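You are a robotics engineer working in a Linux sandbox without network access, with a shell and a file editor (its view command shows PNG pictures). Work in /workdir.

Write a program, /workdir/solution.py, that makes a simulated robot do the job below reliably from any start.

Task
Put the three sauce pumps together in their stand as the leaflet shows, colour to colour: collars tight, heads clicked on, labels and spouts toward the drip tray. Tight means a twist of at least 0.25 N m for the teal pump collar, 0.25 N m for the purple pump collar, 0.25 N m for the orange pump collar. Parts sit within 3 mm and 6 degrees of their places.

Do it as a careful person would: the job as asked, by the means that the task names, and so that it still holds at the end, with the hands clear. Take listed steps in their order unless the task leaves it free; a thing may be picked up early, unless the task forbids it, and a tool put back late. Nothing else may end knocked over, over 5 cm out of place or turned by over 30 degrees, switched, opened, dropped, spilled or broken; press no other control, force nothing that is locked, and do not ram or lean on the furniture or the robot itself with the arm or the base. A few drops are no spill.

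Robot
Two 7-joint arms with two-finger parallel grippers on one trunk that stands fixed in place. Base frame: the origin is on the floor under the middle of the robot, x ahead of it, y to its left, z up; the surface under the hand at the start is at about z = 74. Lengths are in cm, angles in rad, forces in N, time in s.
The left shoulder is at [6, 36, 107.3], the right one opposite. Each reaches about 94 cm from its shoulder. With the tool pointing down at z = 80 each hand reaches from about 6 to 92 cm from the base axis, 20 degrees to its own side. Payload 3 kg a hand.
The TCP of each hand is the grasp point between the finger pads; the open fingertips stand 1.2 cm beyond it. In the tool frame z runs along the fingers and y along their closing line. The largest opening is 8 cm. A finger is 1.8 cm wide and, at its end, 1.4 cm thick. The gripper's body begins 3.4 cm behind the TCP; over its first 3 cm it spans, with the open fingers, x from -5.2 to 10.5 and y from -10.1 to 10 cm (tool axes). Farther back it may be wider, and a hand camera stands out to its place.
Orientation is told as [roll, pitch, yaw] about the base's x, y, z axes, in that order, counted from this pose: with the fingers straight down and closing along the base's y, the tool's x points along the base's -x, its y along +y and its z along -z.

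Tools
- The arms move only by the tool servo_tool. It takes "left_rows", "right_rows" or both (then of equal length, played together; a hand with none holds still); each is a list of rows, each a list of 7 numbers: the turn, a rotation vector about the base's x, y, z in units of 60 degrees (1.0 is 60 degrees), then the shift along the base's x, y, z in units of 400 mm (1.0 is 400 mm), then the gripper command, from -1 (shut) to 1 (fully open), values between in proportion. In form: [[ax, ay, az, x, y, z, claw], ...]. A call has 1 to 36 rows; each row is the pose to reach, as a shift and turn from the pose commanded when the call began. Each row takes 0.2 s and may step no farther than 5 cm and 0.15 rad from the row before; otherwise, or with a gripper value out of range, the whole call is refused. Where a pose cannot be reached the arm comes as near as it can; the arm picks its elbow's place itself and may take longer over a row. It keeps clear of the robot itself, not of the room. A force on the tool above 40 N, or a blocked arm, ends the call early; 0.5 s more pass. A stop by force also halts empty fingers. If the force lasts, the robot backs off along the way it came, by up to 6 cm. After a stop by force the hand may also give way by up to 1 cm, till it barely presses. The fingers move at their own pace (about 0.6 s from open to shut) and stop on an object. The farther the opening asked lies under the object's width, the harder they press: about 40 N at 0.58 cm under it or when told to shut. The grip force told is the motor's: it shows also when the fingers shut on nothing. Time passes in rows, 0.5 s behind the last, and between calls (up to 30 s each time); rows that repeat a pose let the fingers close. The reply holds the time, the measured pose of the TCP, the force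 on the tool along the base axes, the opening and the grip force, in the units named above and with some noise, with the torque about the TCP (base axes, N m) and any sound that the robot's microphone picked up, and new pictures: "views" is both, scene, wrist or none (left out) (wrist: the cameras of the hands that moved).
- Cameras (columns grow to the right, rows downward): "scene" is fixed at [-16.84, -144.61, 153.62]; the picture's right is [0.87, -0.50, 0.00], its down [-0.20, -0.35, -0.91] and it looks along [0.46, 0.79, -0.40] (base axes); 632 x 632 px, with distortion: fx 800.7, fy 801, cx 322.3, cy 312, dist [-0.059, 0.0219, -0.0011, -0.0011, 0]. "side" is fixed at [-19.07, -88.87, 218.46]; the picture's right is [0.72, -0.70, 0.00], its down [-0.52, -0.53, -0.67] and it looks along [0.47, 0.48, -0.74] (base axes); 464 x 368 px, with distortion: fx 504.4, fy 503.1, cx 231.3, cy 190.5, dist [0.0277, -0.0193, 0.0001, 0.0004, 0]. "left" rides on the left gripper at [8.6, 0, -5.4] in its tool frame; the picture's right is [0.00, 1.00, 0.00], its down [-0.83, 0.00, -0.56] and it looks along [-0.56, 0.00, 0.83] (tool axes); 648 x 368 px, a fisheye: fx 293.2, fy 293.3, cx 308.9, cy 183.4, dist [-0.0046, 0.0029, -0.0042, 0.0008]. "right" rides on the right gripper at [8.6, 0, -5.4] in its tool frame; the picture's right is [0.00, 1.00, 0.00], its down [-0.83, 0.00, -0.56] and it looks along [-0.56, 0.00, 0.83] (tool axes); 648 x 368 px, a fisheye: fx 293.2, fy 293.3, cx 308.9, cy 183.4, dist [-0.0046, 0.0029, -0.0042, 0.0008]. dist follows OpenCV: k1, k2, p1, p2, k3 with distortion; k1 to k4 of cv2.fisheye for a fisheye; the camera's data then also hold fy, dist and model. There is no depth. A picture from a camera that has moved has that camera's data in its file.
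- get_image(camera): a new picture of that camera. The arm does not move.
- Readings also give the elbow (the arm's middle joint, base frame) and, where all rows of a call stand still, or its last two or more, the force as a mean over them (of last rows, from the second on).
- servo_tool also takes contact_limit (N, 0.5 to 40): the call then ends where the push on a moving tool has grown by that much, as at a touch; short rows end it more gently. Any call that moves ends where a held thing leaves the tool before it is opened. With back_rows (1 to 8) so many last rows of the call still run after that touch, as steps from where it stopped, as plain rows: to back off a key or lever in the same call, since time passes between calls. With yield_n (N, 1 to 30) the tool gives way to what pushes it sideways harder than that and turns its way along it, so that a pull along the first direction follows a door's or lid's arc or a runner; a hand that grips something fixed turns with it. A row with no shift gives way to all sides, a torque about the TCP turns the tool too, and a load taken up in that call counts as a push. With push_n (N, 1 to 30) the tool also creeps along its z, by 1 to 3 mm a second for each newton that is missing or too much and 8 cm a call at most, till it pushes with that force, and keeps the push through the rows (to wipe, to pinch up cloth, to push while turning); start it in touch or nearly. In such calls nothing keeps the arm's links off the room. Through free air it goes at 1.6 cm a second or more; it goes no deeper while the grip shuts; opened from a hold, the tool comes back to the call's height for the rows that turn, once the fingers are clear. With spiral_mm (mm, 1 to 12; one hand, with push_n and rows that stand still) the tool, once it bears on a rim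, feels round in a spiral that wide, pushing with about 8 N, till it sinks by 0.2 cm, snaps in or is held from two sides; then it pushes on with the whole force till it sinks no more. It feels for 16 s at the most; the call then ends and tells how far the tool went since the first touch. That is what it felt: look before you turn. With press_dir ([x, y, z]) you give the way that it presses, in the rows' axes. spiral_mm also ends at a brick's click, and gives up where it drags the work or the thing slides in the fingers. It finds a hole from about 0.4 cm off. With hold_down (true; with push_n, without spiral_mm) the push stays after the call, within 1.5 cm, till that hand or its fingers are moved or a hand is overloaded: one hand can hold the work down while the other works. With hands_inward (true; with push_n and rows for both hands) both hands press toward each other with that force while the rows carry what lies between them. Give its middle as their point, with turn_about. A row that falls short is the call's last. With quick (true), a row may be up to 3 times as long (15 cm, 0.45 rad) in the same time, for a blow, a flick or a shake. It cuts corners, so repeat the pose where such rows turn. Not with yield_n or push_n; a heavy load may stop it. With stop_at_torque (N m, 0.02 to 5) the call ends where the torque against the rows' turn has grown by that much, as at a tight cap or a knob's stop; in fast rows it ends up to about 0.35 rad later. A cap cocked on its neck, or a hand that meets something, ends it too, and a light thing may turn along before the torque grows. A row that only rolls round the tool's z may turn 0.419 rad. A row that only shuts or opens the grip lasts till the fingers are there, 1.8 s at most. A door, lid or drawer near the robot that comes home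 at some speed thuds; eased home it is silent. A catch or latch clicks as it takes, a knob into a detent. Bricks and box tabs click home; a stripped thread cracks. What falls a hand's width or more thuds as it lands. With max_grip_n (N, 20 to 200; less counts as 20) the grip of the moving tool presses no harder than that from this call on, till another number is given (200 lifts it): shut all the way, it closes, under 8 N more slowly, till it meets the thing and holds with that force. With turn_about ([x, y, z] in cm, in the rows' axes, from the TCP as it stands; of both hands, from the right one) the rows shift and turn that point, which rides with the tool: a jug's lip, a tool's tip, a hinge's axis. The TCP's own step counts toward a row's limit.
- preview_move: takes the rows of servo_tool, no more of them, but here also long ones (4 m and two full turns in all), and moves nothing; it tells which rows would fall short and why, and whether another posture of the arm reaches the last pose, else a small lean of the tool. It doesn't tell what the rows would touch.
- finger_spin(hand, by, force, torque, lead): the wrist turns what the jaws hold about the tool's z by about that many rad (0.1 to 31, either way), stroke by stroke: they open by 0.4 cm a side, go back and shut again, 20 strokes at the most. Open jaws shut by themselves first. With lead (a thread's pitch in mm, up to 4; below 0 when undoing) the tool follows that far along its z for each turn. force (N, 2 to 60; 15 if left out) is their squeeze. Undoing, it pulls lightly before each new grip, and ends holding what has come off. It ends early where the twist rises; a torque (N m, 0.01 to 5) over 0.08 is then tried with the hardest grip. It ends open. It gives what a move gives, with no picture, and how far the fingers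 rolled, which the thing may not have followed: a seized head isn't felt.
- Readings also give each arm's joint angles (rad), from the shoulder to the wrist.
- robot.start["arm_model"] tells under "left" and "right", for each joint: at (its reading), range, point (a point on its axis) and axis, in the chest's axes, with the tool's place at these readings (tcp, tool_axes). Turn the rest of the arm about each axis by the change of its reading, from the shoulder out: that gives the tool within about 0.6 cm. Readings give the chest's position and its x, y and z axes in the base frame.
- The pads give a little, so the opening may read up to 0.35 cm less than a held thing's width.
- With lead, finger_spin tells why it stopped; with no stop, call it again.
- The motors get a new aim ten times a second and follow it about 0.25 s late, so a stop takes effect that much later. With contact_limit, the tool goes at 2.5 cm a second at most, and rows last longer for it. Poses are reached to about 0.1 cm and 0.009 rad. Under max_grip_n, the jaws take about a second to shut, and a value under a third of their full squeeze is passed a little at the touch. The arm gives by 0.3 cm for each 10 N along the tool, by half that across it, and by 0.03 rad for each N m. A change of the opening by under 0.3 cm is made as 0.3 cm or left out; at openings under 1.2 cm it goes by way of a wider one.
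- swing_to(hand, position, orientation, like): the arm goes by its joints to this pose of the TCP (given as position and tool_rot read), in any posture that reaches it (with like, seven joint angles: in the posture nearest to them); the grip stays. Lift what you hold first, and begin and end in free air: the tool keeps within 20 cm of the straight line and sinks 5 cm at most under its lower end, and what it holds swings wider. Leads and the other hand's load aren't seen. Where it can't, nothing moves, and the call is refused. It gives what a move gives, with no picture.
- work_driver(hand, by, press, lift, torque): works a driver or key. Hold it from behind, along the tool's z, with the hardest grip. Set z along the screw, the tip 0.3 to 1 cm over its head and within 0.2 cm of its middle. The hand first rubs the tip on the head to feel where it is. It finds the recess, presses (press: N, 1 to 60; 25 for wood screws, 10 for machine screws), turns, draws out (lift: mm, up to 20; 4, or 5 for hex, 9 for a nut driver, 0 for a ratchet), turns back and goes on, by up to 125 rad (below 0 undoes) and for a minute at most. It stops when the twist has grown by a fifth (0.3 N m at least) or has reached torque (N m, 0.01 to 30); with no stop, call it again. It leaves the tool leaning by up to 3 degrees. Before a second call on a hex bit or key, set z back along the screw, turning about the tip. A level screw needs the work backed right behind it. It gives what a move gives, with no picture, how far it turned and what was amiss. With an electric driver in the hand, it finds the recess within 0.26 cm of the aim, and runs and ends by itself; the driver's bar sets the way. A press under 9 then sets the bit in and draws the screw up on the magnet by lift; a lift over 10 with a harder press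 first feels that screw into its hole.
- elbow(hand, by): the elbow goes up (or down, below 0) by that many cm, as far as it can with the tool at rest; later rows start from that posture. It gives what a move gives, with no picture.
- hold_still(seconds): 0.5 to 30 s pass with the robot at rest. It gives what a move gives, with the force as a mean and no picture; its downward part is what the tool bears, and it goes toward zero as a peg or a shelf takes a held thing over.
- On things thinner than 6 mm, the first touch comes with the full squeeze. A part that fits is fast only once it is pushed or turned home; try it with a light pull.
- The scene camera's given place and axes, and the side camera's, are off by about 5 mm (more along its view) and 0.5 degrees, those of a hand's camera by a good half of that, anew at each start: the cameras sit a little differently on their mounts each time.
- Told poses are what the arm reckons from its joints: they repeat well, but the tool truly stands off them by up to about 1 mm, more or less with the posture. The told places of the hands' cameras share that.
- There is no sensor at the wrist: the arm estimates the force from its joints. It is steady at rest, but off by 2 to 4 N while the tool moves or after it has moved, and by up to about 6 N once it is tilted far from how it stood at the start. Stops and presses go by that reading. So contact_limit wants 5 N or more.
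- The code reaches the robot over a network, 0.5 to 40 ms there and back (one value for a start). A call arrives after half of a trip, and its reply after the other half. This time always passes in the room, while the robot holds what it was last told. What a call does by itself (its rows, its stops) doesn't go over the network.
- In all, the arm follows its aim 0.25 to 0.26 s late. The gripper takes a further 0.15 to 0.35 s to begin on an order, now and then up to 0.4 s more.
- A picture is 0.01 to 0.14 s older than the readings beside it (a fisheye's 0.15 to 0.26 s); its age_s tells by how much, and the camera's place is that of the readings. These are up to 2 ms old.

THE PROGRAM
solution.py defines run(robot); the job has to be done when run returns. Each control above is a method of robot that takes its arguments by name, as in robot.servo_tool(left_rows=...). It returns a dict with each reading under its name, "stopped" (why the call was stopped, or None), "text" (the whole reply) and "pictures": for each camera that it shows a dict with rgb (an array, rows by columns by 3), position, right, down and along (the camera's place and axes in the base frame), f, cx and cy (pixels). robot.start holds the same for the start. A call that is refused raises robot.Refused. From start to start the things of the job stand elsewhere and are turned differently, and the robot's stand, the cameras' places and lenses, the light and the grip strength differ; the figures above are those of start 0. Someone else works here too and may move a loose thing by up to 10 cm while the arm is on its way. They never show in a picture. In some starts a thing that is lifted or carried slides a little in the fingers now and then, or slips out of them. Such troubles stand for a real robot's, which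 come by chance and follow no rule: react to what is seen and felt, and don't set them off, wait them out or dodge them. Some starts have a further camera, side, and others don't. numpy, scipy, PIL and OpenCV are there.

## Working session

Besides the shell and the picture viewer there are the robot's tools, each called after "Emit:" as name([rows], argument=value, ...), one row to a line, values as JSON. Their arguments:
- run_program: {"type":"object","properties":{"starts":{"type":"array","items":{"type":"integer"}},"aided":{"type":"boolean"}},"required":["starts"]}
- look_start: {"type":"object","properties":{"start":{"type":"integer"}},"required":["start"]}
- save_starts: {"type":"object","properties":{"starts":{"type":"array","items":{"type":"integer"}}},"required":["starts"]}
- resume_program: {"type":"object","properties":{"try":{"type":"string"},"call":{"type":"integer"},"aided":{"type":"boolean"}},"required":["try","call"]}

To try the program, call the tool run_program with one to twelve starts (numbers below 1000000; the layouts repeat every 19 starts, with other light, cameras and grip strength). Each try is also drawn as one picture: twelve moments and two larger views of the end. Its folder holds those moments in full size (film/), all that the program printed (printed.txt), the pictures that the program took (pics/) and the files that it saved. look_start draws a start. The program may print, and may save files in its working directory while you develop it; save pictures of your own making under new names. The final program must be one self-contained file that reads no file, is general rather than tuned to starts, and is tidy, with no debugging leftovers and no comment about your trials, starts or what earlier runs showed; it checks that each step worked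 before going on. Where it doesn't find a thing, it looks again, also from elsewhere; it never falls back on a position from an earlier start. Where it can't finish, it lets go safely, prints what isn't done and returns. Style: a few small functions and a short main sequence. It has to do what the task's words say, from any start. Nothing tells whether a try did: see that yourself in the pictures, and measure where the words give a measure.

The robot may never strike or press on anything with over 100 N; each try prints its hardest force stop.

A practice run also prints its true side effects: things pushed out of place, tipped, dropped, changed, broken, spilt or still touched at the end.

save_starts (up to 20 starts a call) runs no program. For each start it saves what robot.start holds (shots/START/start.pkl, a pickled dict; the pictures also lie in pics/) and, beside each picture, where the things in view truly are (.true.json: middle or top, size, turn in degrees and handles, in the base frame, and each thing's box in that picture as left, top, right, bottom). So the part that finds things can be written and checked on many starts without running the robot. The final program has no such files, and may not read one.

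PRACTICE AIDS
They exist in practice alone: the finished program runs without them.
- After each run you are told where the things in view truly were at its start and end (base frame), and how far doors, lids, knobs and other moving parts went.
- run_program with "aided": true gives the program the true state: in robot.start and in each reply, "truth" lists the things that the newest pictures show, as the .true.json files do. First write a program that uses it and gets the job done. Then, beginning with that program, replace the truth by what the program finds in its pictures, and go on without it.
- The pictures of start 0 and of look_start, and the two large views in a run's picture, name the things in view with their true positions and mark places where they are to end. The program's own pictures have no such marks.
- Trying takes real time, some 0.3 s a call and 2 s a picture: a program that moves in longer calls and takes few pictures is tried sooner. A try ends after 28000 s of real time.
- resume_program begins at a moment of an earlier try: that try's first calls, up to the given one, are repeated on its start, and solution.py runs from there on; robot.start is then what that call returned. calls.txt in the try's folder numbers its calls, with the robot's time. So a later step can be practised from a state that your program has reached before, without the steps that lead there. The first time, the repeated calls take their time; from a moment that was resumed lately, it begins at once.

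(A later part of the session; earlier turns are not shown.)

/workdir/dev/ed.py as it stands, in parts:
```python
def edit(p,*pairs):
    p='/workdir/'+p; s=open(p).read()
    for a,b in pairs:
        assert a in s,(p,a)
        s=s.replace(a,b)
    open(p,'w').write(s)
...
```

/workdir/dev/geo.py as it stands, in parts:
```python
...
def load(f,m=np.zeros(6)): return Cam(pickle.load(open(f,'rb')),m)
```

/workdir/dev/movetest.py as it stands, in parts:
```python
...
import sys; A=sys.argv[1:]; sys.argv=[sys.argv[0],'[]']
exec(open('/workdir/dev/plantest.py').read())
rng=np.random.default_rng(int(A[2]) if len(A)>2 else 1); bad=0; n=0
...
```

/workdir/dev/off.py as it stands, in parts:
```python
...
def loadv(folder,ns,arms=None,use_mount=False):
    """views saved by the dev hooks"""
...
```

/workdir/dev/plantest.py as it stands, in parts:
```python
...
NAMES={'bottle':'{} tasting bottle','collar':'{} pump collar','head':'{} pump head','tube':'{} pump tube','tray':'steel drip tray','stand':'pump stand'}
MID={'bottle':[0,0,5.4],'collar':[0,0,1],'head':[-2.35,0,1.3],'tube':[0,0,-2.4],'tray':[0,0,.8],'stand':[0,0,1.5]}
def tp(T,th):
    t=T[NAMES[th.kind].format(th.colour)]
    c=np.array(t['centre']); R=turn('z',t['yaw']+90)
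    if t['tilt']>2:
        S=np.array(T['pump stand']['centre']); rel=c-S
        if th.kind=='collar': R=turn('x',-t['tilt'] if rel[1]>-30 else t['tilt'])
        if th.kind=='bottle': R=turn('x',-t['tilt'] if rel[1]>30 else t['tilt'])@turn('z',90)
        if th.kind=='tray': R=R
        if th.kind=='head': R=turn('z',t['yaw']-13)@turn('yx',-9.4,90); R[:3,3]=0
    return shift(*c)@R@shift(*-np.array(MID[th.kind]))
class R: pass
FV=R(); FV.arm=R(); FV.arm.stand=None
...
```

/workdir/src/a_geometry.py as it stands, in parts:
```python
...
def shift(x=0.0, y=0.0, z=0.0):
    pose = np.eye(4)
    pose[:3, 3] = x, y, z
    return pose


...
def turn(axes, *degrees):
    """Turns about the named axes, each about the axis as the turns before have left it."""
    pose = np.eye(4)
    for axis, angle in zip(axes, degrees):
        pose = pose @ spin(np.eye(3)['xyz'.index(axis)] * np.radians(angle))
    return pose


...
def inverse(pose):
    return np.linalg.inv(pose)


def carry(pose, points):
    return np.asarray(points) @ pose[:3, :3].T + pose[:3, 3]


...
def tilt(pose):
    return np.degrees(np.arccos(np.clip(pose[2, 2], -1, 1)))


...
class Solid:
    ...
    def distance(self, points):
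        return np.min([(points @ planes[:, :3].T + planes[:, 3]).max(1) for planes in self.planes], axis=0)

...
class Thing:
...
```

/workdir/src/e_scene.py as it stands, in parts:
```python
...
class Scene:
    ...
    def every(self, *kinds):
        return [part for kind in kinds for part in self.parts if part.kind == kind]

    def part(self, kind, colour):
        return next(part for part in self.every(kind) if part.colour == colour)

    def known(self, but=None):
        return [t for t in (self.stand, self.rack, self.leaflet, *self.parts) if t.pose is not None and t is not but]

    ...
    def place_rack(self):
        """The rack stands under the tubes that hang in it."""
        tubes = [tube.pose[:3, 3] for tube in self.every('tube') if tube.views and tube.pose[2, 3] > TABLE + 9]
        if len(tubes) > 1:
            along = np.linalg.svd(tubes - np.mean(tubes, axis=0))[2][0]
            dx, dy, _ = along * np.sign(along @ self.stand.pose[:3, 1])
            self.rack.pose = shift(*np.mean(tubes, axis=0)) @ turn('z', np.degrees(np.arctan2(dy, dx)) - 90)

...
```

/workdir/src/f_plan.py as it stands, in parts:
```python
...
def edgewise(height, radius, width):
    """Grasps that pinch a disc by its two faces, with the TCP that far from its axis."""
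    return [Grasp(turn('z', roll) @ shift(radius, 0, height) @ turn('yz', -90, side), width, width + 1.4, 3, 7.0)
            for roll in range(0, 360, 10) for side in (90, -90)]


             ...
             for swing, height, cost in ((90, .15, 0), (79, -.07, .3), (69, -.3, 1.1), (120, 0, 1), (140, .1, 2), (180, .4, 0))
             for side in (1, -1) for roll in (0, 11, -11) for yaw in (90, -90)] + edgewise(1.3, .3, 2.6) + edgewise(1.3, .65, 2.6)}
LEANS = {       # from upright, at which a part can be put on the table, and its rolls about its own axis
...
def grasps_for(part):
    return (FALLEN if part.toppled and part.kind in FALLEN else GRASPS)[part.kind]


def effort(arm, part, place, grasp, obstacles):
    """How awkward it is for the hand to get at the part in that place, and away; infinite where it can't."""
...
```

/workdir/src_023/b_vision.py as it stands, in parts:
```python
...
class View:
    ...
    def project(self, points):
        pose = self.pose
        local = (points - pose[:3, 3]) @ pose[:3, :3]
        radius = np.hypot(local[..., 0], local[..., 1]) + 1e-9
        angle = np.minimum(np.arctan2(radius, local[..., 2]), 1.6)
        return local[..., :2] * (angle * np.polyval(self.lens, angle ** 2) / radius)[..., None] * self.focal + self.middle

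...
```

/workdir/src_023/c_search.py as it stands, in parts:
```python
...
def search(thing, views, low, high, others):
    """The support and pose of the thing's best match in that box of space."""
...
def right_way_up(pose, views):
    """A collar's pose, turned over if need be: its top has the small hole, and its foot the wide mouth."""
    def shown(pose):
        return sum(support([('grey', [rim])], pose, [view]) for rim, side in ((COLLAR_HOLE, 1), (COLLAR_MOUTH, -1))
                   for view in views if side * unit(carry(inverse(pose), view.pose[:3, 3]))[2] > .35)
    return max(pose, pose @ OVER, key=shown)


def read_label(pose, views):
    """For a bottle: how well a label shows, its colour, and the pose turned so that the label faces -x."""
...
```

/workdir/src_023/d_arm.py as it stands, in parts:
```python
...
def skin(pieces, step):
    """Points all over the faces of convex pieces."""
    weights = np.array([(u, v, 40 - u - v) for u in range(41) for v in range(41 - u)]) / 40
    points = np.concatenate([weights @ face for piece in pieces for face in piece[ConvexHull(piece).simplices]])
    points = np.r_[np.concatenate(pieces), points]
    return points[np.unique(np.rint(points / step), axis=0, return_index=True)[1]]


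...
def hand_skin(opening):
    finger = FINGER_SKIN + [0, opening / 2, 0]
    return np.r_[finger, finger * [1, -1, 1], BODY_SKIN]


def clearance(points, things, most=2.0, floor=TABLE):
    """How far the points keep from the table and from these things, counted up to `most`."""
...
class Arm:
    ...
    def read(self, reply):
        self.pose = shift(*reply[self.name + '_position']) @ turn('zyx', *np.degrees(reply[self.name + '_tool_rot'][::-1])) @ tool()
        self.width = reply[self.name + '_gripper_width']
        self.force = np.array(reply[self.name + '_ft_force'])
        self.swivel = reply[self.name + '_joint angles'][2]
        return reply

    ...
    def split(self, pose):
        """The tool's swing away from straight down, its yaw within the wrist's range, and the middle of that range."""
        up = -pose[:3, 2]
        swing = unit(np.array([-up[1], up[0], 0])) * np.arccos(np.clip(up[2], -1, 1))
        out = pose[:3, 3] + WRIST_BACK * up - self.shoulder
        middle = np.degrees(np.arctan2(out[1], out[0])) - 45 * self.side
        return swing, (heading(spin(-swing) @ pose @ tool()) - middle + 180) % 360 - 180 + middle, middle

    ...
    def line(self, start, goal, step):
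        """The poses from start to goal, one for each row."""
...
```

```bash
cd /workdir; tail -9 tmp/mv_a.txt; ls data | tr '\n' ' '; for l in $(seq 0 18); do echo -n "L$l: "; for d in runs/0{16,17,18,19,20,21,22,23}_start*; do s=${d##*start}; [ $((s%19)) = $l ] && [ -f $d/v/020.pkl ] && echo -n "${d#runs/} "; done; echo; done; grep -E "scan|near|stage" runs/020_start82/log.txt | cut -c1-170 | head -40
```

```text
head 90 L11 o S[72. -4.] [  4. -27.] spout -36 axis -126 | stage90 r9.7w2.6(40>40) | SEAT r7.7w1.74(11>79) | 4s
head 90 L11 p S[72. -4.] [  4. -34.] spout -129 axis -39 | stage90 r11.5w1.74(50>50) | SEAT r8.4w1.74(11>79) | 4s
head 90 L5 o S[67. -4.] [ -4. -18.] spout -45 axis 45 | stage90 r1.7w1.74(0>0) | SEAT r6.5w1.74(11>79) | 6s
head 90 L14 t S[67. -9.] [  0. -31.] spout -128 axis -38 | stage90 r2.3w1.74(0>0) | SEAT r7.3w1.74(11>79) | 6s
head 90 L11 t S[72. -4.] [  6. -24.] spout 40 axis -50 | FAIL | 1s
head 90 L11 p S[72. -4.] [ -3. -35.] spout 91 axis 1 | stage90 r1.7w1.74(0>0) | SEAT r8.4w1.74(11>79) | 9s
head 90 L0 o S[67. -9.] [ 11. -36.] spout 179 axis 89 | FAIL | 1s
head 90 L11 p S[72. -4.] [ 12. -35.] spout -144 axis 126 | FAIL | 1s
head 90 L5 p S[67. -4.] [  6. -24.] spout -139 axis -49 | FAIL | 1s
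survey0.pkl survey1.pkl survey10.pkl survey11.pkl survey12.pkl survey13.pkl survey14.pkl survey15.pkl survey16.pkl survey17.pkl survey18.pkl survey2.pkl survey3.pkl survey4.pkl survey5.pkl survey6.pkl survey7.pkl survey8.pkl survey9.pkl truth0.pkl truth1.pkl truth10.pkl truth11.pkl truth12.pkl truth13.pkl truth14.pkl truth15.pkl truth16.pkl truth17.pkl truth18.pkl truth2.pkl truth3.pkl truth4.pkl truth5.pkl truth6.pkl truth7.pkl truth8.pkl truth9.pkl L0: 016_start57 021_start95 
L1: 016_start58 020_start77 023_start115 
L2: 016_start59 020_start78 
L3: 016_start60 017_start79 023_start117 
L4: 016_start61 020_start80 
L5: 019_start81 021_start100 
L6: 017_start63 020_start82 
L7: 016_start64 017_start64 020_start83 
L8: 017_start65 020_start84 
L9: 019_start66 022_start104 023_start123 
L10: 022_start105 023_start124 
L11: 022_start106 023_start125 
L12: 022_start107 023_start126 
L13: 023_start127 
L14: 023_start128 
L15: 019_start72 021_start110 023_start129 
L16: 023_start130 
L17: 023_start131 
L18: 019_start75 021_start113 023_start132 
  46.8 c25 v14 scan orange collar 0.69 [ 72.42 -21.25  75.99] yaw 113.8 tilt 38.2 ERR [ 0.02  0.15 -0.01] yaw 0.0 truetilt 39
  62.9 c34 v18   near orange collar 0.82 [ 72.4  -21.19  76.08] yaw 114.0 tilt 37.8 ERR [0.   0.21 0.08] yaw 0.0 truetilt 39
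  62.9 c34 v18 scan purple collar 0.91 [ 69.86 -41.69  76.2 ] yaw -117.0 tilt 0.0 ERR [0.06 0.11 0.  ] yaw 0.0 truetilt 0
  62.9 c34 v18 scan teal collar 0.95 [ 66.67 -33.37  76.2 ] yaw -130.2 tilt 0.0 ERR [0.07 0.13 0.  ] yaw 0.0 truetilt 0
  62.9 c34 v18 scan orange head 0.93 [ 61.38 -41.96  76.5 ] yaw -0.1 tilt 0.0 ERR [-0.02  0.14 -0.  ] yaw -0.1 truetilt 0
  62.9 c34 v18 scan purple head 0.94 [ 59.03 -33.86  76.5 ] yaw -0.1 tilt 0.0 ERR [ 0.13  0.14 -0.  ] yaw -0.1 truetilt 0
  62.9 c34 v18 scan teal head 0.8 [ 62.82 -18.71  74.99] yaw -168.0 tilt 100.5 ERR [0.12 0.09 0.09] yaw -91.0 truetilt 92
  85.6 c43 v22   near teal head 0.83 [ 62.7  -18.72  74.96] yaw -168.5 tilt 92.7 ERR [0.   0.08 0.06] yaw -91.5 truetilt 92
  85.6 c43 v22 scan orange tube 0.58 [ 77.78 -34.22  83.01] yaw 77.5 tilt 6.2 ERR [-0.02 -0.22  0.21] yaw 0.0 truetilt 0
 104.0 c51 v26   near orange tube 0.59 [ 77.83 -33.88  82.8 ] yaw 75.4 tilt 0.0 ERR [0.03 0.12 0.  ] yaw 0.0 truetilt 0
 104.0 c51 v26 scan purple tube 0.8 [ 77.89 -26.08  82.8 ] yaw 157.8 tilt 0.0 ERR [0.09 0.12 0.  ] yaw 0.0 truetilt 0
 104.0 c51 v26 scan teal tube 0.79 [ 77.81 -41.74  82.8 ] yaw -4.8 tilt 0.0 ERR [0.01 0.06 0.  ] yaw 0.0 truetilt 0
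 150.0 c71 v35 scan bottle 0.86 [66.3  24.65 80.6 ] yaw 59.6 tilt 0.0
 150.0 c71 v35 scan bottle 0.79 [76.97 17.06 80.37] yaw 48.4 tilt 0.9
 150.0 c71 v35 scan bottle 0.66 [79.52 45.38 76.33] yaw 101.3 tilt 89.5
 171.6 c80 v39   near bottle 0.86 [79.3  45.43 76.55] yaw 98.3 tilt 90.0
 171.6 c80 v39 scan tray 0.76 [55.13 32.52 76.  ] yaw 172.7 tilt 0.0 ERR [-0.07  0.02 -0.  ] yaw -0.3 truetilt 0
 200.2 c94 v43 stage orange collar right 4.3 (array([-0.66, -0.01,  0.  ]), np.float64(98.98375651600519)) [47.94 -3.93 73.99]
 368.8 c175 v66 scan orange tube 0.6 [ 77.79 -34.17  82.92] yaw -1.5 tilt 4.5 ERR [-0.01 -0.17  0.12] yaw 0.0 truetilt 0
 385.0 c183 v70   near orange tube 0.58 [ 77.83 -33.92  82.8 ] yaw 0.2 tilt 0.0 ERR [0.03 0.08 0.  ] yaw 0.0 truetilt 0
 815.1 c273 v94 stage teal head right 3.3 (array([-0.05,  0.16,  0.  ]), np.float64(92.23706126607755)) [46.21 -5.54 75.28]
 953.1 c351 v115 scan orange head 0.9 [ 65.02 -26.63  76.5 ] yaw 28.0 tilt 0.0 ERR [ 0.02  0.17 -0.  ] yaw 0.0 truetilt 0
```

```bash
cd /workdir; export OMP_NUM_THREADS=1 OPENBLAS_NUM_THREADS=1; cat > dev/mkposes.py <<'E'
exec(open('/workdir/dev/off.py').read()); import re
RUNS={0:'021_start95',1:'023_start115',2:'020_start78',3:'023_start117',4:'020_start80',5:'021_start100',6:'020_start82',7:'020_start83',8:'020_start84',9:'023_start123',10:'023_start124',11:'023_start125',12:'023_start126',13:'023_start127',14:'023_start128',15:'023_start129',16:'023_start130',17:'023_start131',18:'023_start132'}
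out={}
for s,run in RUNS.items():
    T=pickle.load(open(f'/workdir/data/truth{s}.pkl','rb')); L=open(f'/workdir/runs/{run}/log.txt').read().split('\n')
    for kind in ('collar','head','tray','bottle'):
        for colour in (COLOURS if kind!='tray' else [None]):
            t=T[NAMES[kind].format(colour)]
            if t['tilt']<=2: continue
            c=np.array(t['centre']); best=None
            for l in L:
                if ' seat ' in l or ' stage ' in l: break
                m=re.search(r'v(\d+) +(scan|near) (?:\w+ )?'+kind+r' [\d.]+ \[([^]]*)\]',l)
                if m and np.linalg.norm(np.array(m[3].split(),float)-c)<1.2: best=(int(m[1]),4 if m[2]=='near' else 5)
            if not best: print(s,kind,colour,'not logged'); continue
            V,_=loadv('/workdir/runs/'+run,range(best[0]-best[1]+1,best[0]+1),use_mount=True); r=8 if kind in('collar','head') else 14
            th=Thing(kind,colour if kind!='bottle' else None)
            sc,p=search(th,V,[*c[:2]-r,TABLE],[*c[:2]+r,TABLE+(13 if kind=='bottle' else 6)],[])
            if kind=='collar': p=right_way_up(p,V)
            if kind=='bottle': p=read_label(p,V)[2]
            print(s,kind,colour,round(sc,2),carry(p,MID[kind])-c,round(tilt(p)),t['tilt'],flush=True); out[s,kind,colour]=p
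pickle.dump(out,open('/workdir/data/poses.pkl','wb'))
E
python dev/mkposes.py; python - <<'E'
s=open('/workdir/dev/plantest.py').read()
s=s.replace("    c=np.array(t['centre']); R=turn","    if (LAY(T),th.kind,th.colour) in POSES: return POSES[LAY(T),th.kind,th.colour]\n    c=np.array(t['centre']); R=turn")
s=s.replace("def tp(T,th):","POSES=pickle.load(open('/workdir/data/poses.pkl','rb')); TRUTHS=[pickle.load(open(f'/workdir/data/truth{k}.pkl','rb')) for k in range(19)]\nLAY=lambda T: TRUTHS.index(T) if T in TRUTHS else None\ndef tp(T,th):")
open('/workdir/dev/plantest.py','w').write(s)
E
```

```text
1 collar orange 0.85 [-0.06 -0.06 -0.02] 30 31
2 collar orange 0.89 [-0.16  0.02  0.06] 28 28
2 tray None 0.75 [-0.13  0.11 -0.05] 7 9
3 collar orange 0.9 [ 0.05 -0.17 -0.02] 38 38
3 collar purple 0.88 [ 0.01 -0.14  0.07] 23 25
3 bottle orange 0.77 [ 11.7  -14.14   4.  ] 0 90
4 collar orange 0.91 [ 0.1   0.04 -0.05] 34 35
4 tray None 0.78 [-0.03 -0.   -0.05] 13 15
6 collar orange 0.82 [0.   0.21 0.08] 38 39
6 head teal 0.83 [0.   0.08 0.06] 93 92
6 bottle orange 0.86 [ 0.1  -0.07 -0.05] 90 90
7 tray None 0.76 [-0.11 -0.1  -0.15] 6 6
7 bottle purple 0.79 [-0.03 -0.18 -0.04] 90 90
7 bottle teal 0.69 [-0.06 -0.11 -0.05] 62 62
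8 collar orange 0.9 [0.09 0.08 0.03] 33 33
10 collar orange 0.9 [-0.03  0.14 -0.01] 25 27
12 collar orange 0.9 [-0.01  0.07 -0.05] 25 27
12 collar purple 0.89 [0.03 0.02 0.05] 34 34
13 collar orange 0.91 [0.02 0.03 0.  ] 27 27
16 collar purple 0.89 [ 0.03 -0.01  0.01] 24 26
```

```bash
cd /workdir; export OMP_NUM_THREADS=1 OPENBLAS_NUM_THREADS=1; python - <<'E'
import pickle
P=pickle.load(open('data/poses.pkl','rb')); del P[3,'bottle','orange']; pickle.dump(P,open('data/poses.pkl','wb'))
exec(open('dev/ed.py').read())
edit('src/f_plan.py',(" + edgewise(1.3, .3, 2.6) + edgewise(1.3, .65, 2.6)}",""" + [
        grasp._replace(pose=shift(z=1.3) @ turn('y', skew) @ grasp.pose, cost=3 + abs(skew) / 15)
        for skew in (0, 22, -22) for radius in (.3, .65) for grasp in edgewise(0, radius, 2.6)]}"""))
E
(timeout 570 python dev/plantest.py '[6,1,2,3,4,7]' > tmp/pt_a.txt 2>&1 &); timeout 570 python dev/plantest.py '[8,10,12,13,16,9]'; sleep 20; cat tmp/pt_a.txt; timeout 200 python dev/movetest.py "[('head',90,(2,7),(-40,-20))]" 24 3
```

```text
8 early | coo stage r2.7(92/33>60/0) 46s
10 tr  stage l4.0(-83/0>-90/0) | early | coo stage r2.4(93/25>60/0) 35s
12 cot r5.5(3/20>45/20) 37s
13 early | coo stage r2.2(89/27>60/0) 40s
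16 coo r5.7(31/28>45/28) 39s
9  36s
6 early | coo stage r4.3(99/38>60/0) | early | het NOSTAGE | boo l5.7(98/45>0/45) | het NOSTAGE | het FAIL 40s
1 early | coo stage r3.7(100/30>60/0) 44s
2 early | coo stage r2.4(90/28>60/0) 42s
3 early | coo stage r4.2(90/26>60/12) | early | het stage r6.8(-30/22>47/22) | boo l5.4(90/45>0/45) 38s
4 cot r5.9(-43/20>45/20) 32s
7 bop stage l4.4(92/45>-75/45) | bot stage l2.8(-106/28>-75/35) 39s
head 90 L14 o S[67. -9.] [  3. -27.] spout 120 axis 30 | room purple head | stage90 r4.8w1.74(30>30) | SEAT r6.6w1.74(11>79) | 32s
head 90 L0 o S[67. -9.] [  7. -38.] spout 174 axis 84 | stage90 r7.2w2.6(30>30) | SEAT r6.9w1.74(11>79) | 14s
head 90 L0 o S[67. -9.] [  3. -27.] spout -115 axis -25 | stage90 r6.2w1.74(30>30) | SEAT r7.1w1.74(11>79) | 12s
head 90 L12 o S[67.  1.] [  4. -34.] spout -37 axis 53 | stage90 r7.3w2.6(20>20) | SEAT r6.8w1.74(11>79) | 14s
head 90 L12 t S[67.  1.] [  5. -43.] spout 80 axis 170 | stage90 r4.2w1.74(21>21) | SEAT l6.6w1.74(11>79) | 15s
head 90 L15 o S[67.  6.] [  5. -30.] spout 80 axis -10 | stage90 r6.5w1.74(30>30) | SEAT l7.0w1.74(11>79) | 12s
head 90 L5 t S[67. -4.] [ -0. -26.] spout 45 axis -45 | stage90 r3.0w1.74(0>0) | SEAT r7.4w1.74(11>79) | 14s
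head 90 L0 p S[67. -9.] [  4. -36.] spout -43 axis 47 | stage90 r7.7w2.6(20>20) | SEAT r8.8w1.74(11>79) | 11s
head 90 L5 o S[67. -4.] [  4. -24.] spout -11 axis -101 | stage90 r5.6w2.6(10>10) | SEAT l7.1w1.74(11>79) | 14s
head 90 L14 t S[67. -9.] [  5. -21.] spout -116 axis -26 | FAIL | 2s
head 90 L11 t S[72. -4.] [  6. -40.] spout 36 axis 126 | stage90 r5.9w2.6(20>20) | SEAT r7.6w1.74(11>79) | 11s
head 90 L15 t S[67.  6.] [  0. -25.] spout 15 axis -75 | stage90 r5.2w2.6(0>0) | SEAT l6.6w1.74(11>79) | 18s
head 90 L12 t S[67.  1.] [  1. -29.] spout 54 axis -36 | stage90 r5.1w1.74(11>11) | SEAT l7.3w1.74(11>79) | 11s
head 90 L12 t S[67.  1.] [  5. -26.] spout -179 axis 91 | stage90 r5.8w2.6(20>20) | SEAT l7.5w1.74(11>79) | 13s
```

```bash
cd /workdir; export OMP_NUM_THREADS=1 OPENBLAS_NUM_THREADS=1; cat > tmp/t6.py <<'E'
import sys; sys.argv=[sys.argv[0],'[]']
exec(open('/workdir/dev/plantest.py').read())
s=6
T=pickle.load(open(f'/workdir/data/truth{s}.pkl','rb')); r=R(); r.start=pickle.load(open(f'/workdir/shots/{s}/start.pkl','rb'))
sc=Scene(r)
for b,c in zip(sc.every('bottle'),COLOURS): b.colour=c
for th in [sc.stand]+sc.parts: th.pose=tp(T,th); th.views=[FV]
sc.leaflet.pose=sc.stand.pose; sc.place_rack(); part=sc.part('head','teal'); print(part.pose, sc.rack.pose[:3,3], T['grey parts board'])
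obs=[t for t in sc.known(part) if t.kind!='rack' and t.kind!='collar']; board=Thing('board',pose=sc.rack.pose)
print('part-board',clearance(carry(part.pose,skin(HEAD,.3))+[0,0,.3],[board]))
for g in grasps_for(part):
    e=effort(sc.right,part,part.pose,g,obs)
    if e<np.inf:
        pose=part.pose@g.pose; pts=carry(pose,hand_skin(g.opening)); loc=carry(inverse(board.pose),pts)
        if board.solid.distance(loc).min()>-.45: print(g.width,round(e+g.cost,1),sc.right.split(pose)[:2],round(board.solid.distance(loc).min(),2))
E
python tmp/t6.py; python - <<'E'
import pickle,cv2,numpy as np
ims=[]
for run,n in (('020_start82',19),('020_start82',21),('020_start82',95),('020_start82',96)):
    p=pickle.load(open(f'/workdir/runs/{run}/v/{n:03d}.pkl','rb'))
    ims.append(cv2.imdecode(p['png'],1)[:,:,::-1].copy())
cv2.imwrite('/workdir/tmp/a.png',np.vstack([np.hstack(ims[i:i+2]) for i in (0,2)]))
E
grep -A12 "stage teal head" runs/020_start82/log.txt | cut -c1-200
```

```text
[[ -0.99   0.15  -0.04  60.44]
 [ -0.03   0.05   1.   -20.1 ]
 [  0.16   0.99  -0.05  75.39]
 [  0.     0.     0.     1.  ]] [ 77.8 -34.   85.2] {'name': 'grey parts board', 'centre': [67.3, -34.0, 79.6], 'size': [24.0, 29.0, 11.2], 'yaw': -90.0, 'tilt': 0, 'foot_top_z': [74.0, 85.2]}
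part-board -0.38078196689959043
 815.1 c273 v94 stage teal head right 3.3 (array([-0.05,  0.16,  0.  ]), np.float64(92.23706126607755)) [46.21 -5.54 75.28]
 820.4 c275 v95    confirm [0.7  0.73] 0.04
 820.4 c275 v95    refit [ 62.7  -18.71  74.96] yaw -168.7 tilt 92.0 ERR [0.   0.09 0.06] yaw -91.7 truetilt 92
 821.8 c277 v96    confirm [0.62 0.69] 0.13
 821.8 c277 v96    refit [ 62.7  -18.7   74.98] yaw -169.1 tilt 92.1 ERR [-0.    0.1   0.08] yaw -92.1 truetilt 92
 823.9 c279 v96    feel 0.04 [1.3 0.3 1.2] 
 825.8 c280 v96    feel -0.05 [0.5 1.9 0.1] 
 826.9 c281 v96    grip 1.64 [0.3 2.1 1.4]
 831.0 c283 v97    in hand 0.25 0.29 1.54 [ -0.03  -0.     0.74   0.16  -1.58 -12.55] was [48.11 -3.66 78.24] yaw -165.2 tilt 89.6 ERR [0.01 0.14 0.14] yaw -172.2 truetilt 92 now [47.68 -3.22 77.55] y
 834.2 c285 v97    feel 0.15 [-0.6  0.4  1.6] stopped in row 7 (right hand): the force on the tool changed
 837.8 c288 v98    let go 0.64 [-0.14 -0.14 -0.06  0.14 -0.8   5.3 ] [48.34 -3.7  75.07] yaw -160.6 tilt 90.3 ERR [-0.16  0.    0.17] yaw -95.6 truetilt 92
 837.8 c288 v98 seat teal head left 8.5 (array([-0.21,  0.04,  0.  ]), np.float64(-75.49163875597557)) (array([-1.33,  0.36,  0.  ]), np.float64(74.7225883693062))
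 849.5 c291 v99    confirm [0.54 0.77] 0.14
```

View /workdir/tmp/a.png

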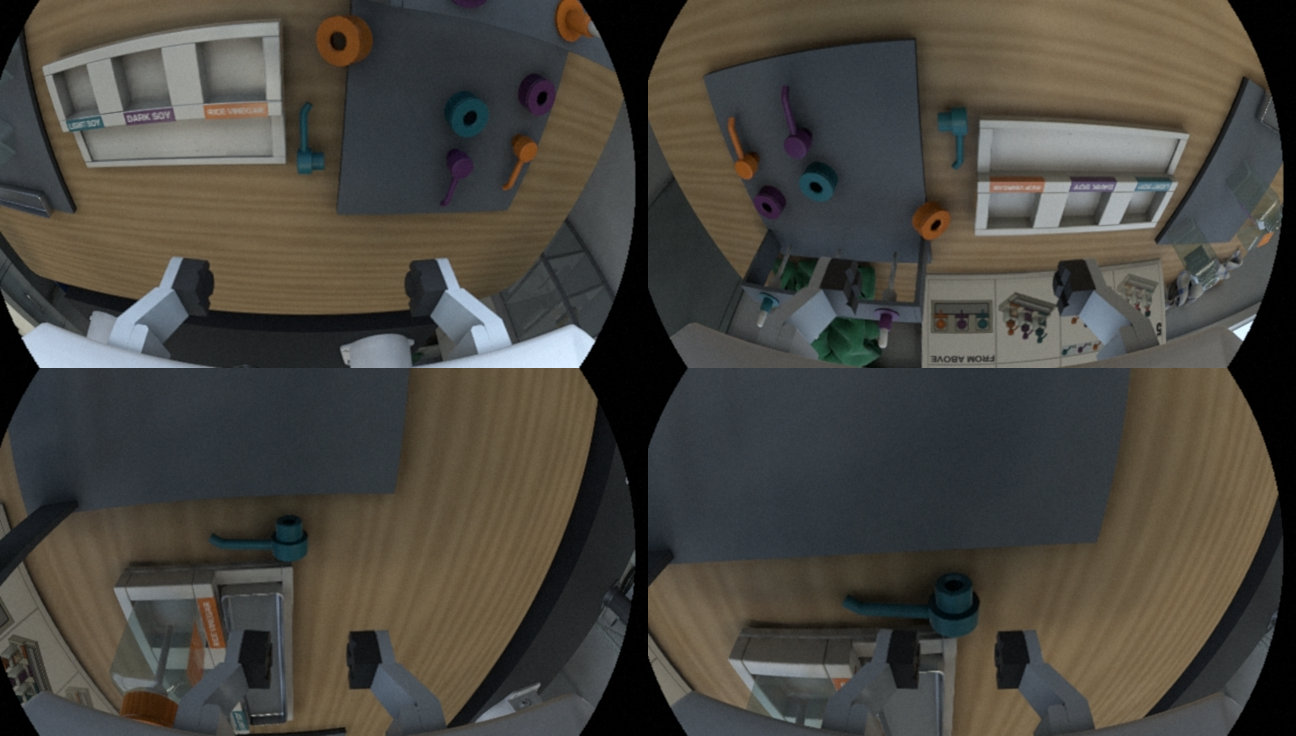

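```bash
cd /workdir; export OMP_NUM_THREADS=1 OPENBLAS_NUM_THREADS=1; cat > tmp/t7.py <<'E'
exec(open('/workdir/dev/off.py').read())
ims=[]
for run,ns in (('020_start82',[21,12]),('023_start123',[79,9]),('023_start130',[9,10])):
    V,_=loadv('/workdir/runs/'+run,ns,use_mount=True)
    for v in V:
        c=np.array(v.T['grey parts board']['centre']); print(run,v.T['grey parts board'],v.T.get('pump stand',{}).get('centre'))
        # top-down resampling at the board's top
        xs=np.arange(-18,18,.06); ys=np.arange(-18,18,.06); X,Y=np.meshgrid(xs,ys,indexing='ij')
        P=np.stack([X+c[0],Y+c[1],np.full(X.shape,75.2)],-1); uv=v.project(P).astype(np.float32)
        im=cv2.remap(v.rgb,uv,None,cv2.INTER_LINEAR); im=np.clip(im*1.5,0,255).astype(np.uint8)
        for k in range(-15,16):
            j=int((k+18)/.06); L=25 if k%5==0 else 10
            cv2.line(im,(j,300-L),(j,300+L),(255,255,0),1); cv2.line(im,(300-L,j),(300+L,j),(255,255,0),1)
        ims.append(im[:,:,::-1])
cv2.imwrite('/workdir/tmp/a.png',np.vstack([np.hstack(ims[i:i+3]) for i in (0,3)]))
E
python tmp/t7.py
```

```text
020_start82 {'name': 'grey parts board', 'centre': [67.3, -34.0, 79.6], 'size': [24.0, 29.0, 11.2], 'yaw': -90.0, 'tilt': 0, 'foot_top_z': [74.0, 85.2]} [67.0, -4.0, 75.5]
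020_start82 {'name': 'grey parts board', 'centre': [67.3, -34.0, 79.6], 'size': [24.0, 29.0, 11.2], 'yaw': -90.0, 'tilt': 0, 'foot_top_z': [74.0, 85.2]} None
023_start123 {'name': 'grey parts board', 'centre': [67.4, -24.7, 79.6], 'size': [24.0, 29.0, 11.2], 'yaw': -90.0, 'tilt': 0, 'foot_top_z': [74.0, 85.2]} [67.0, 6.0, 75.5]
023_start123 {'name': 'grey parts board', 'centre': [67.4, -24.7, 79.6], 'size': [24.0, 29.0, 11.2], 'yaw': -90.0, 'tilt': 0, 'foot_top_z': [74.0, 85.2]} None
023_start130 {'name': 'grey parts board', 'centre': [67.2, -21.0, 79.6], 'size': [24.0, 29.0, 11.2], 'yaw': -92.0, 'tilt': 0, 'foot_top_z': [74.0, 85.2]} None
023_start130 {'name': 'grey parts board', 'centre': [67.2, -21.0, 79.6], 'size': [24.0, 29.0, 11.2], 'yaw': -92.0, 'tilt': 0, 'foot_top_z': [74.0, 85.2]} [67.0, 6.0, 75.5]
```

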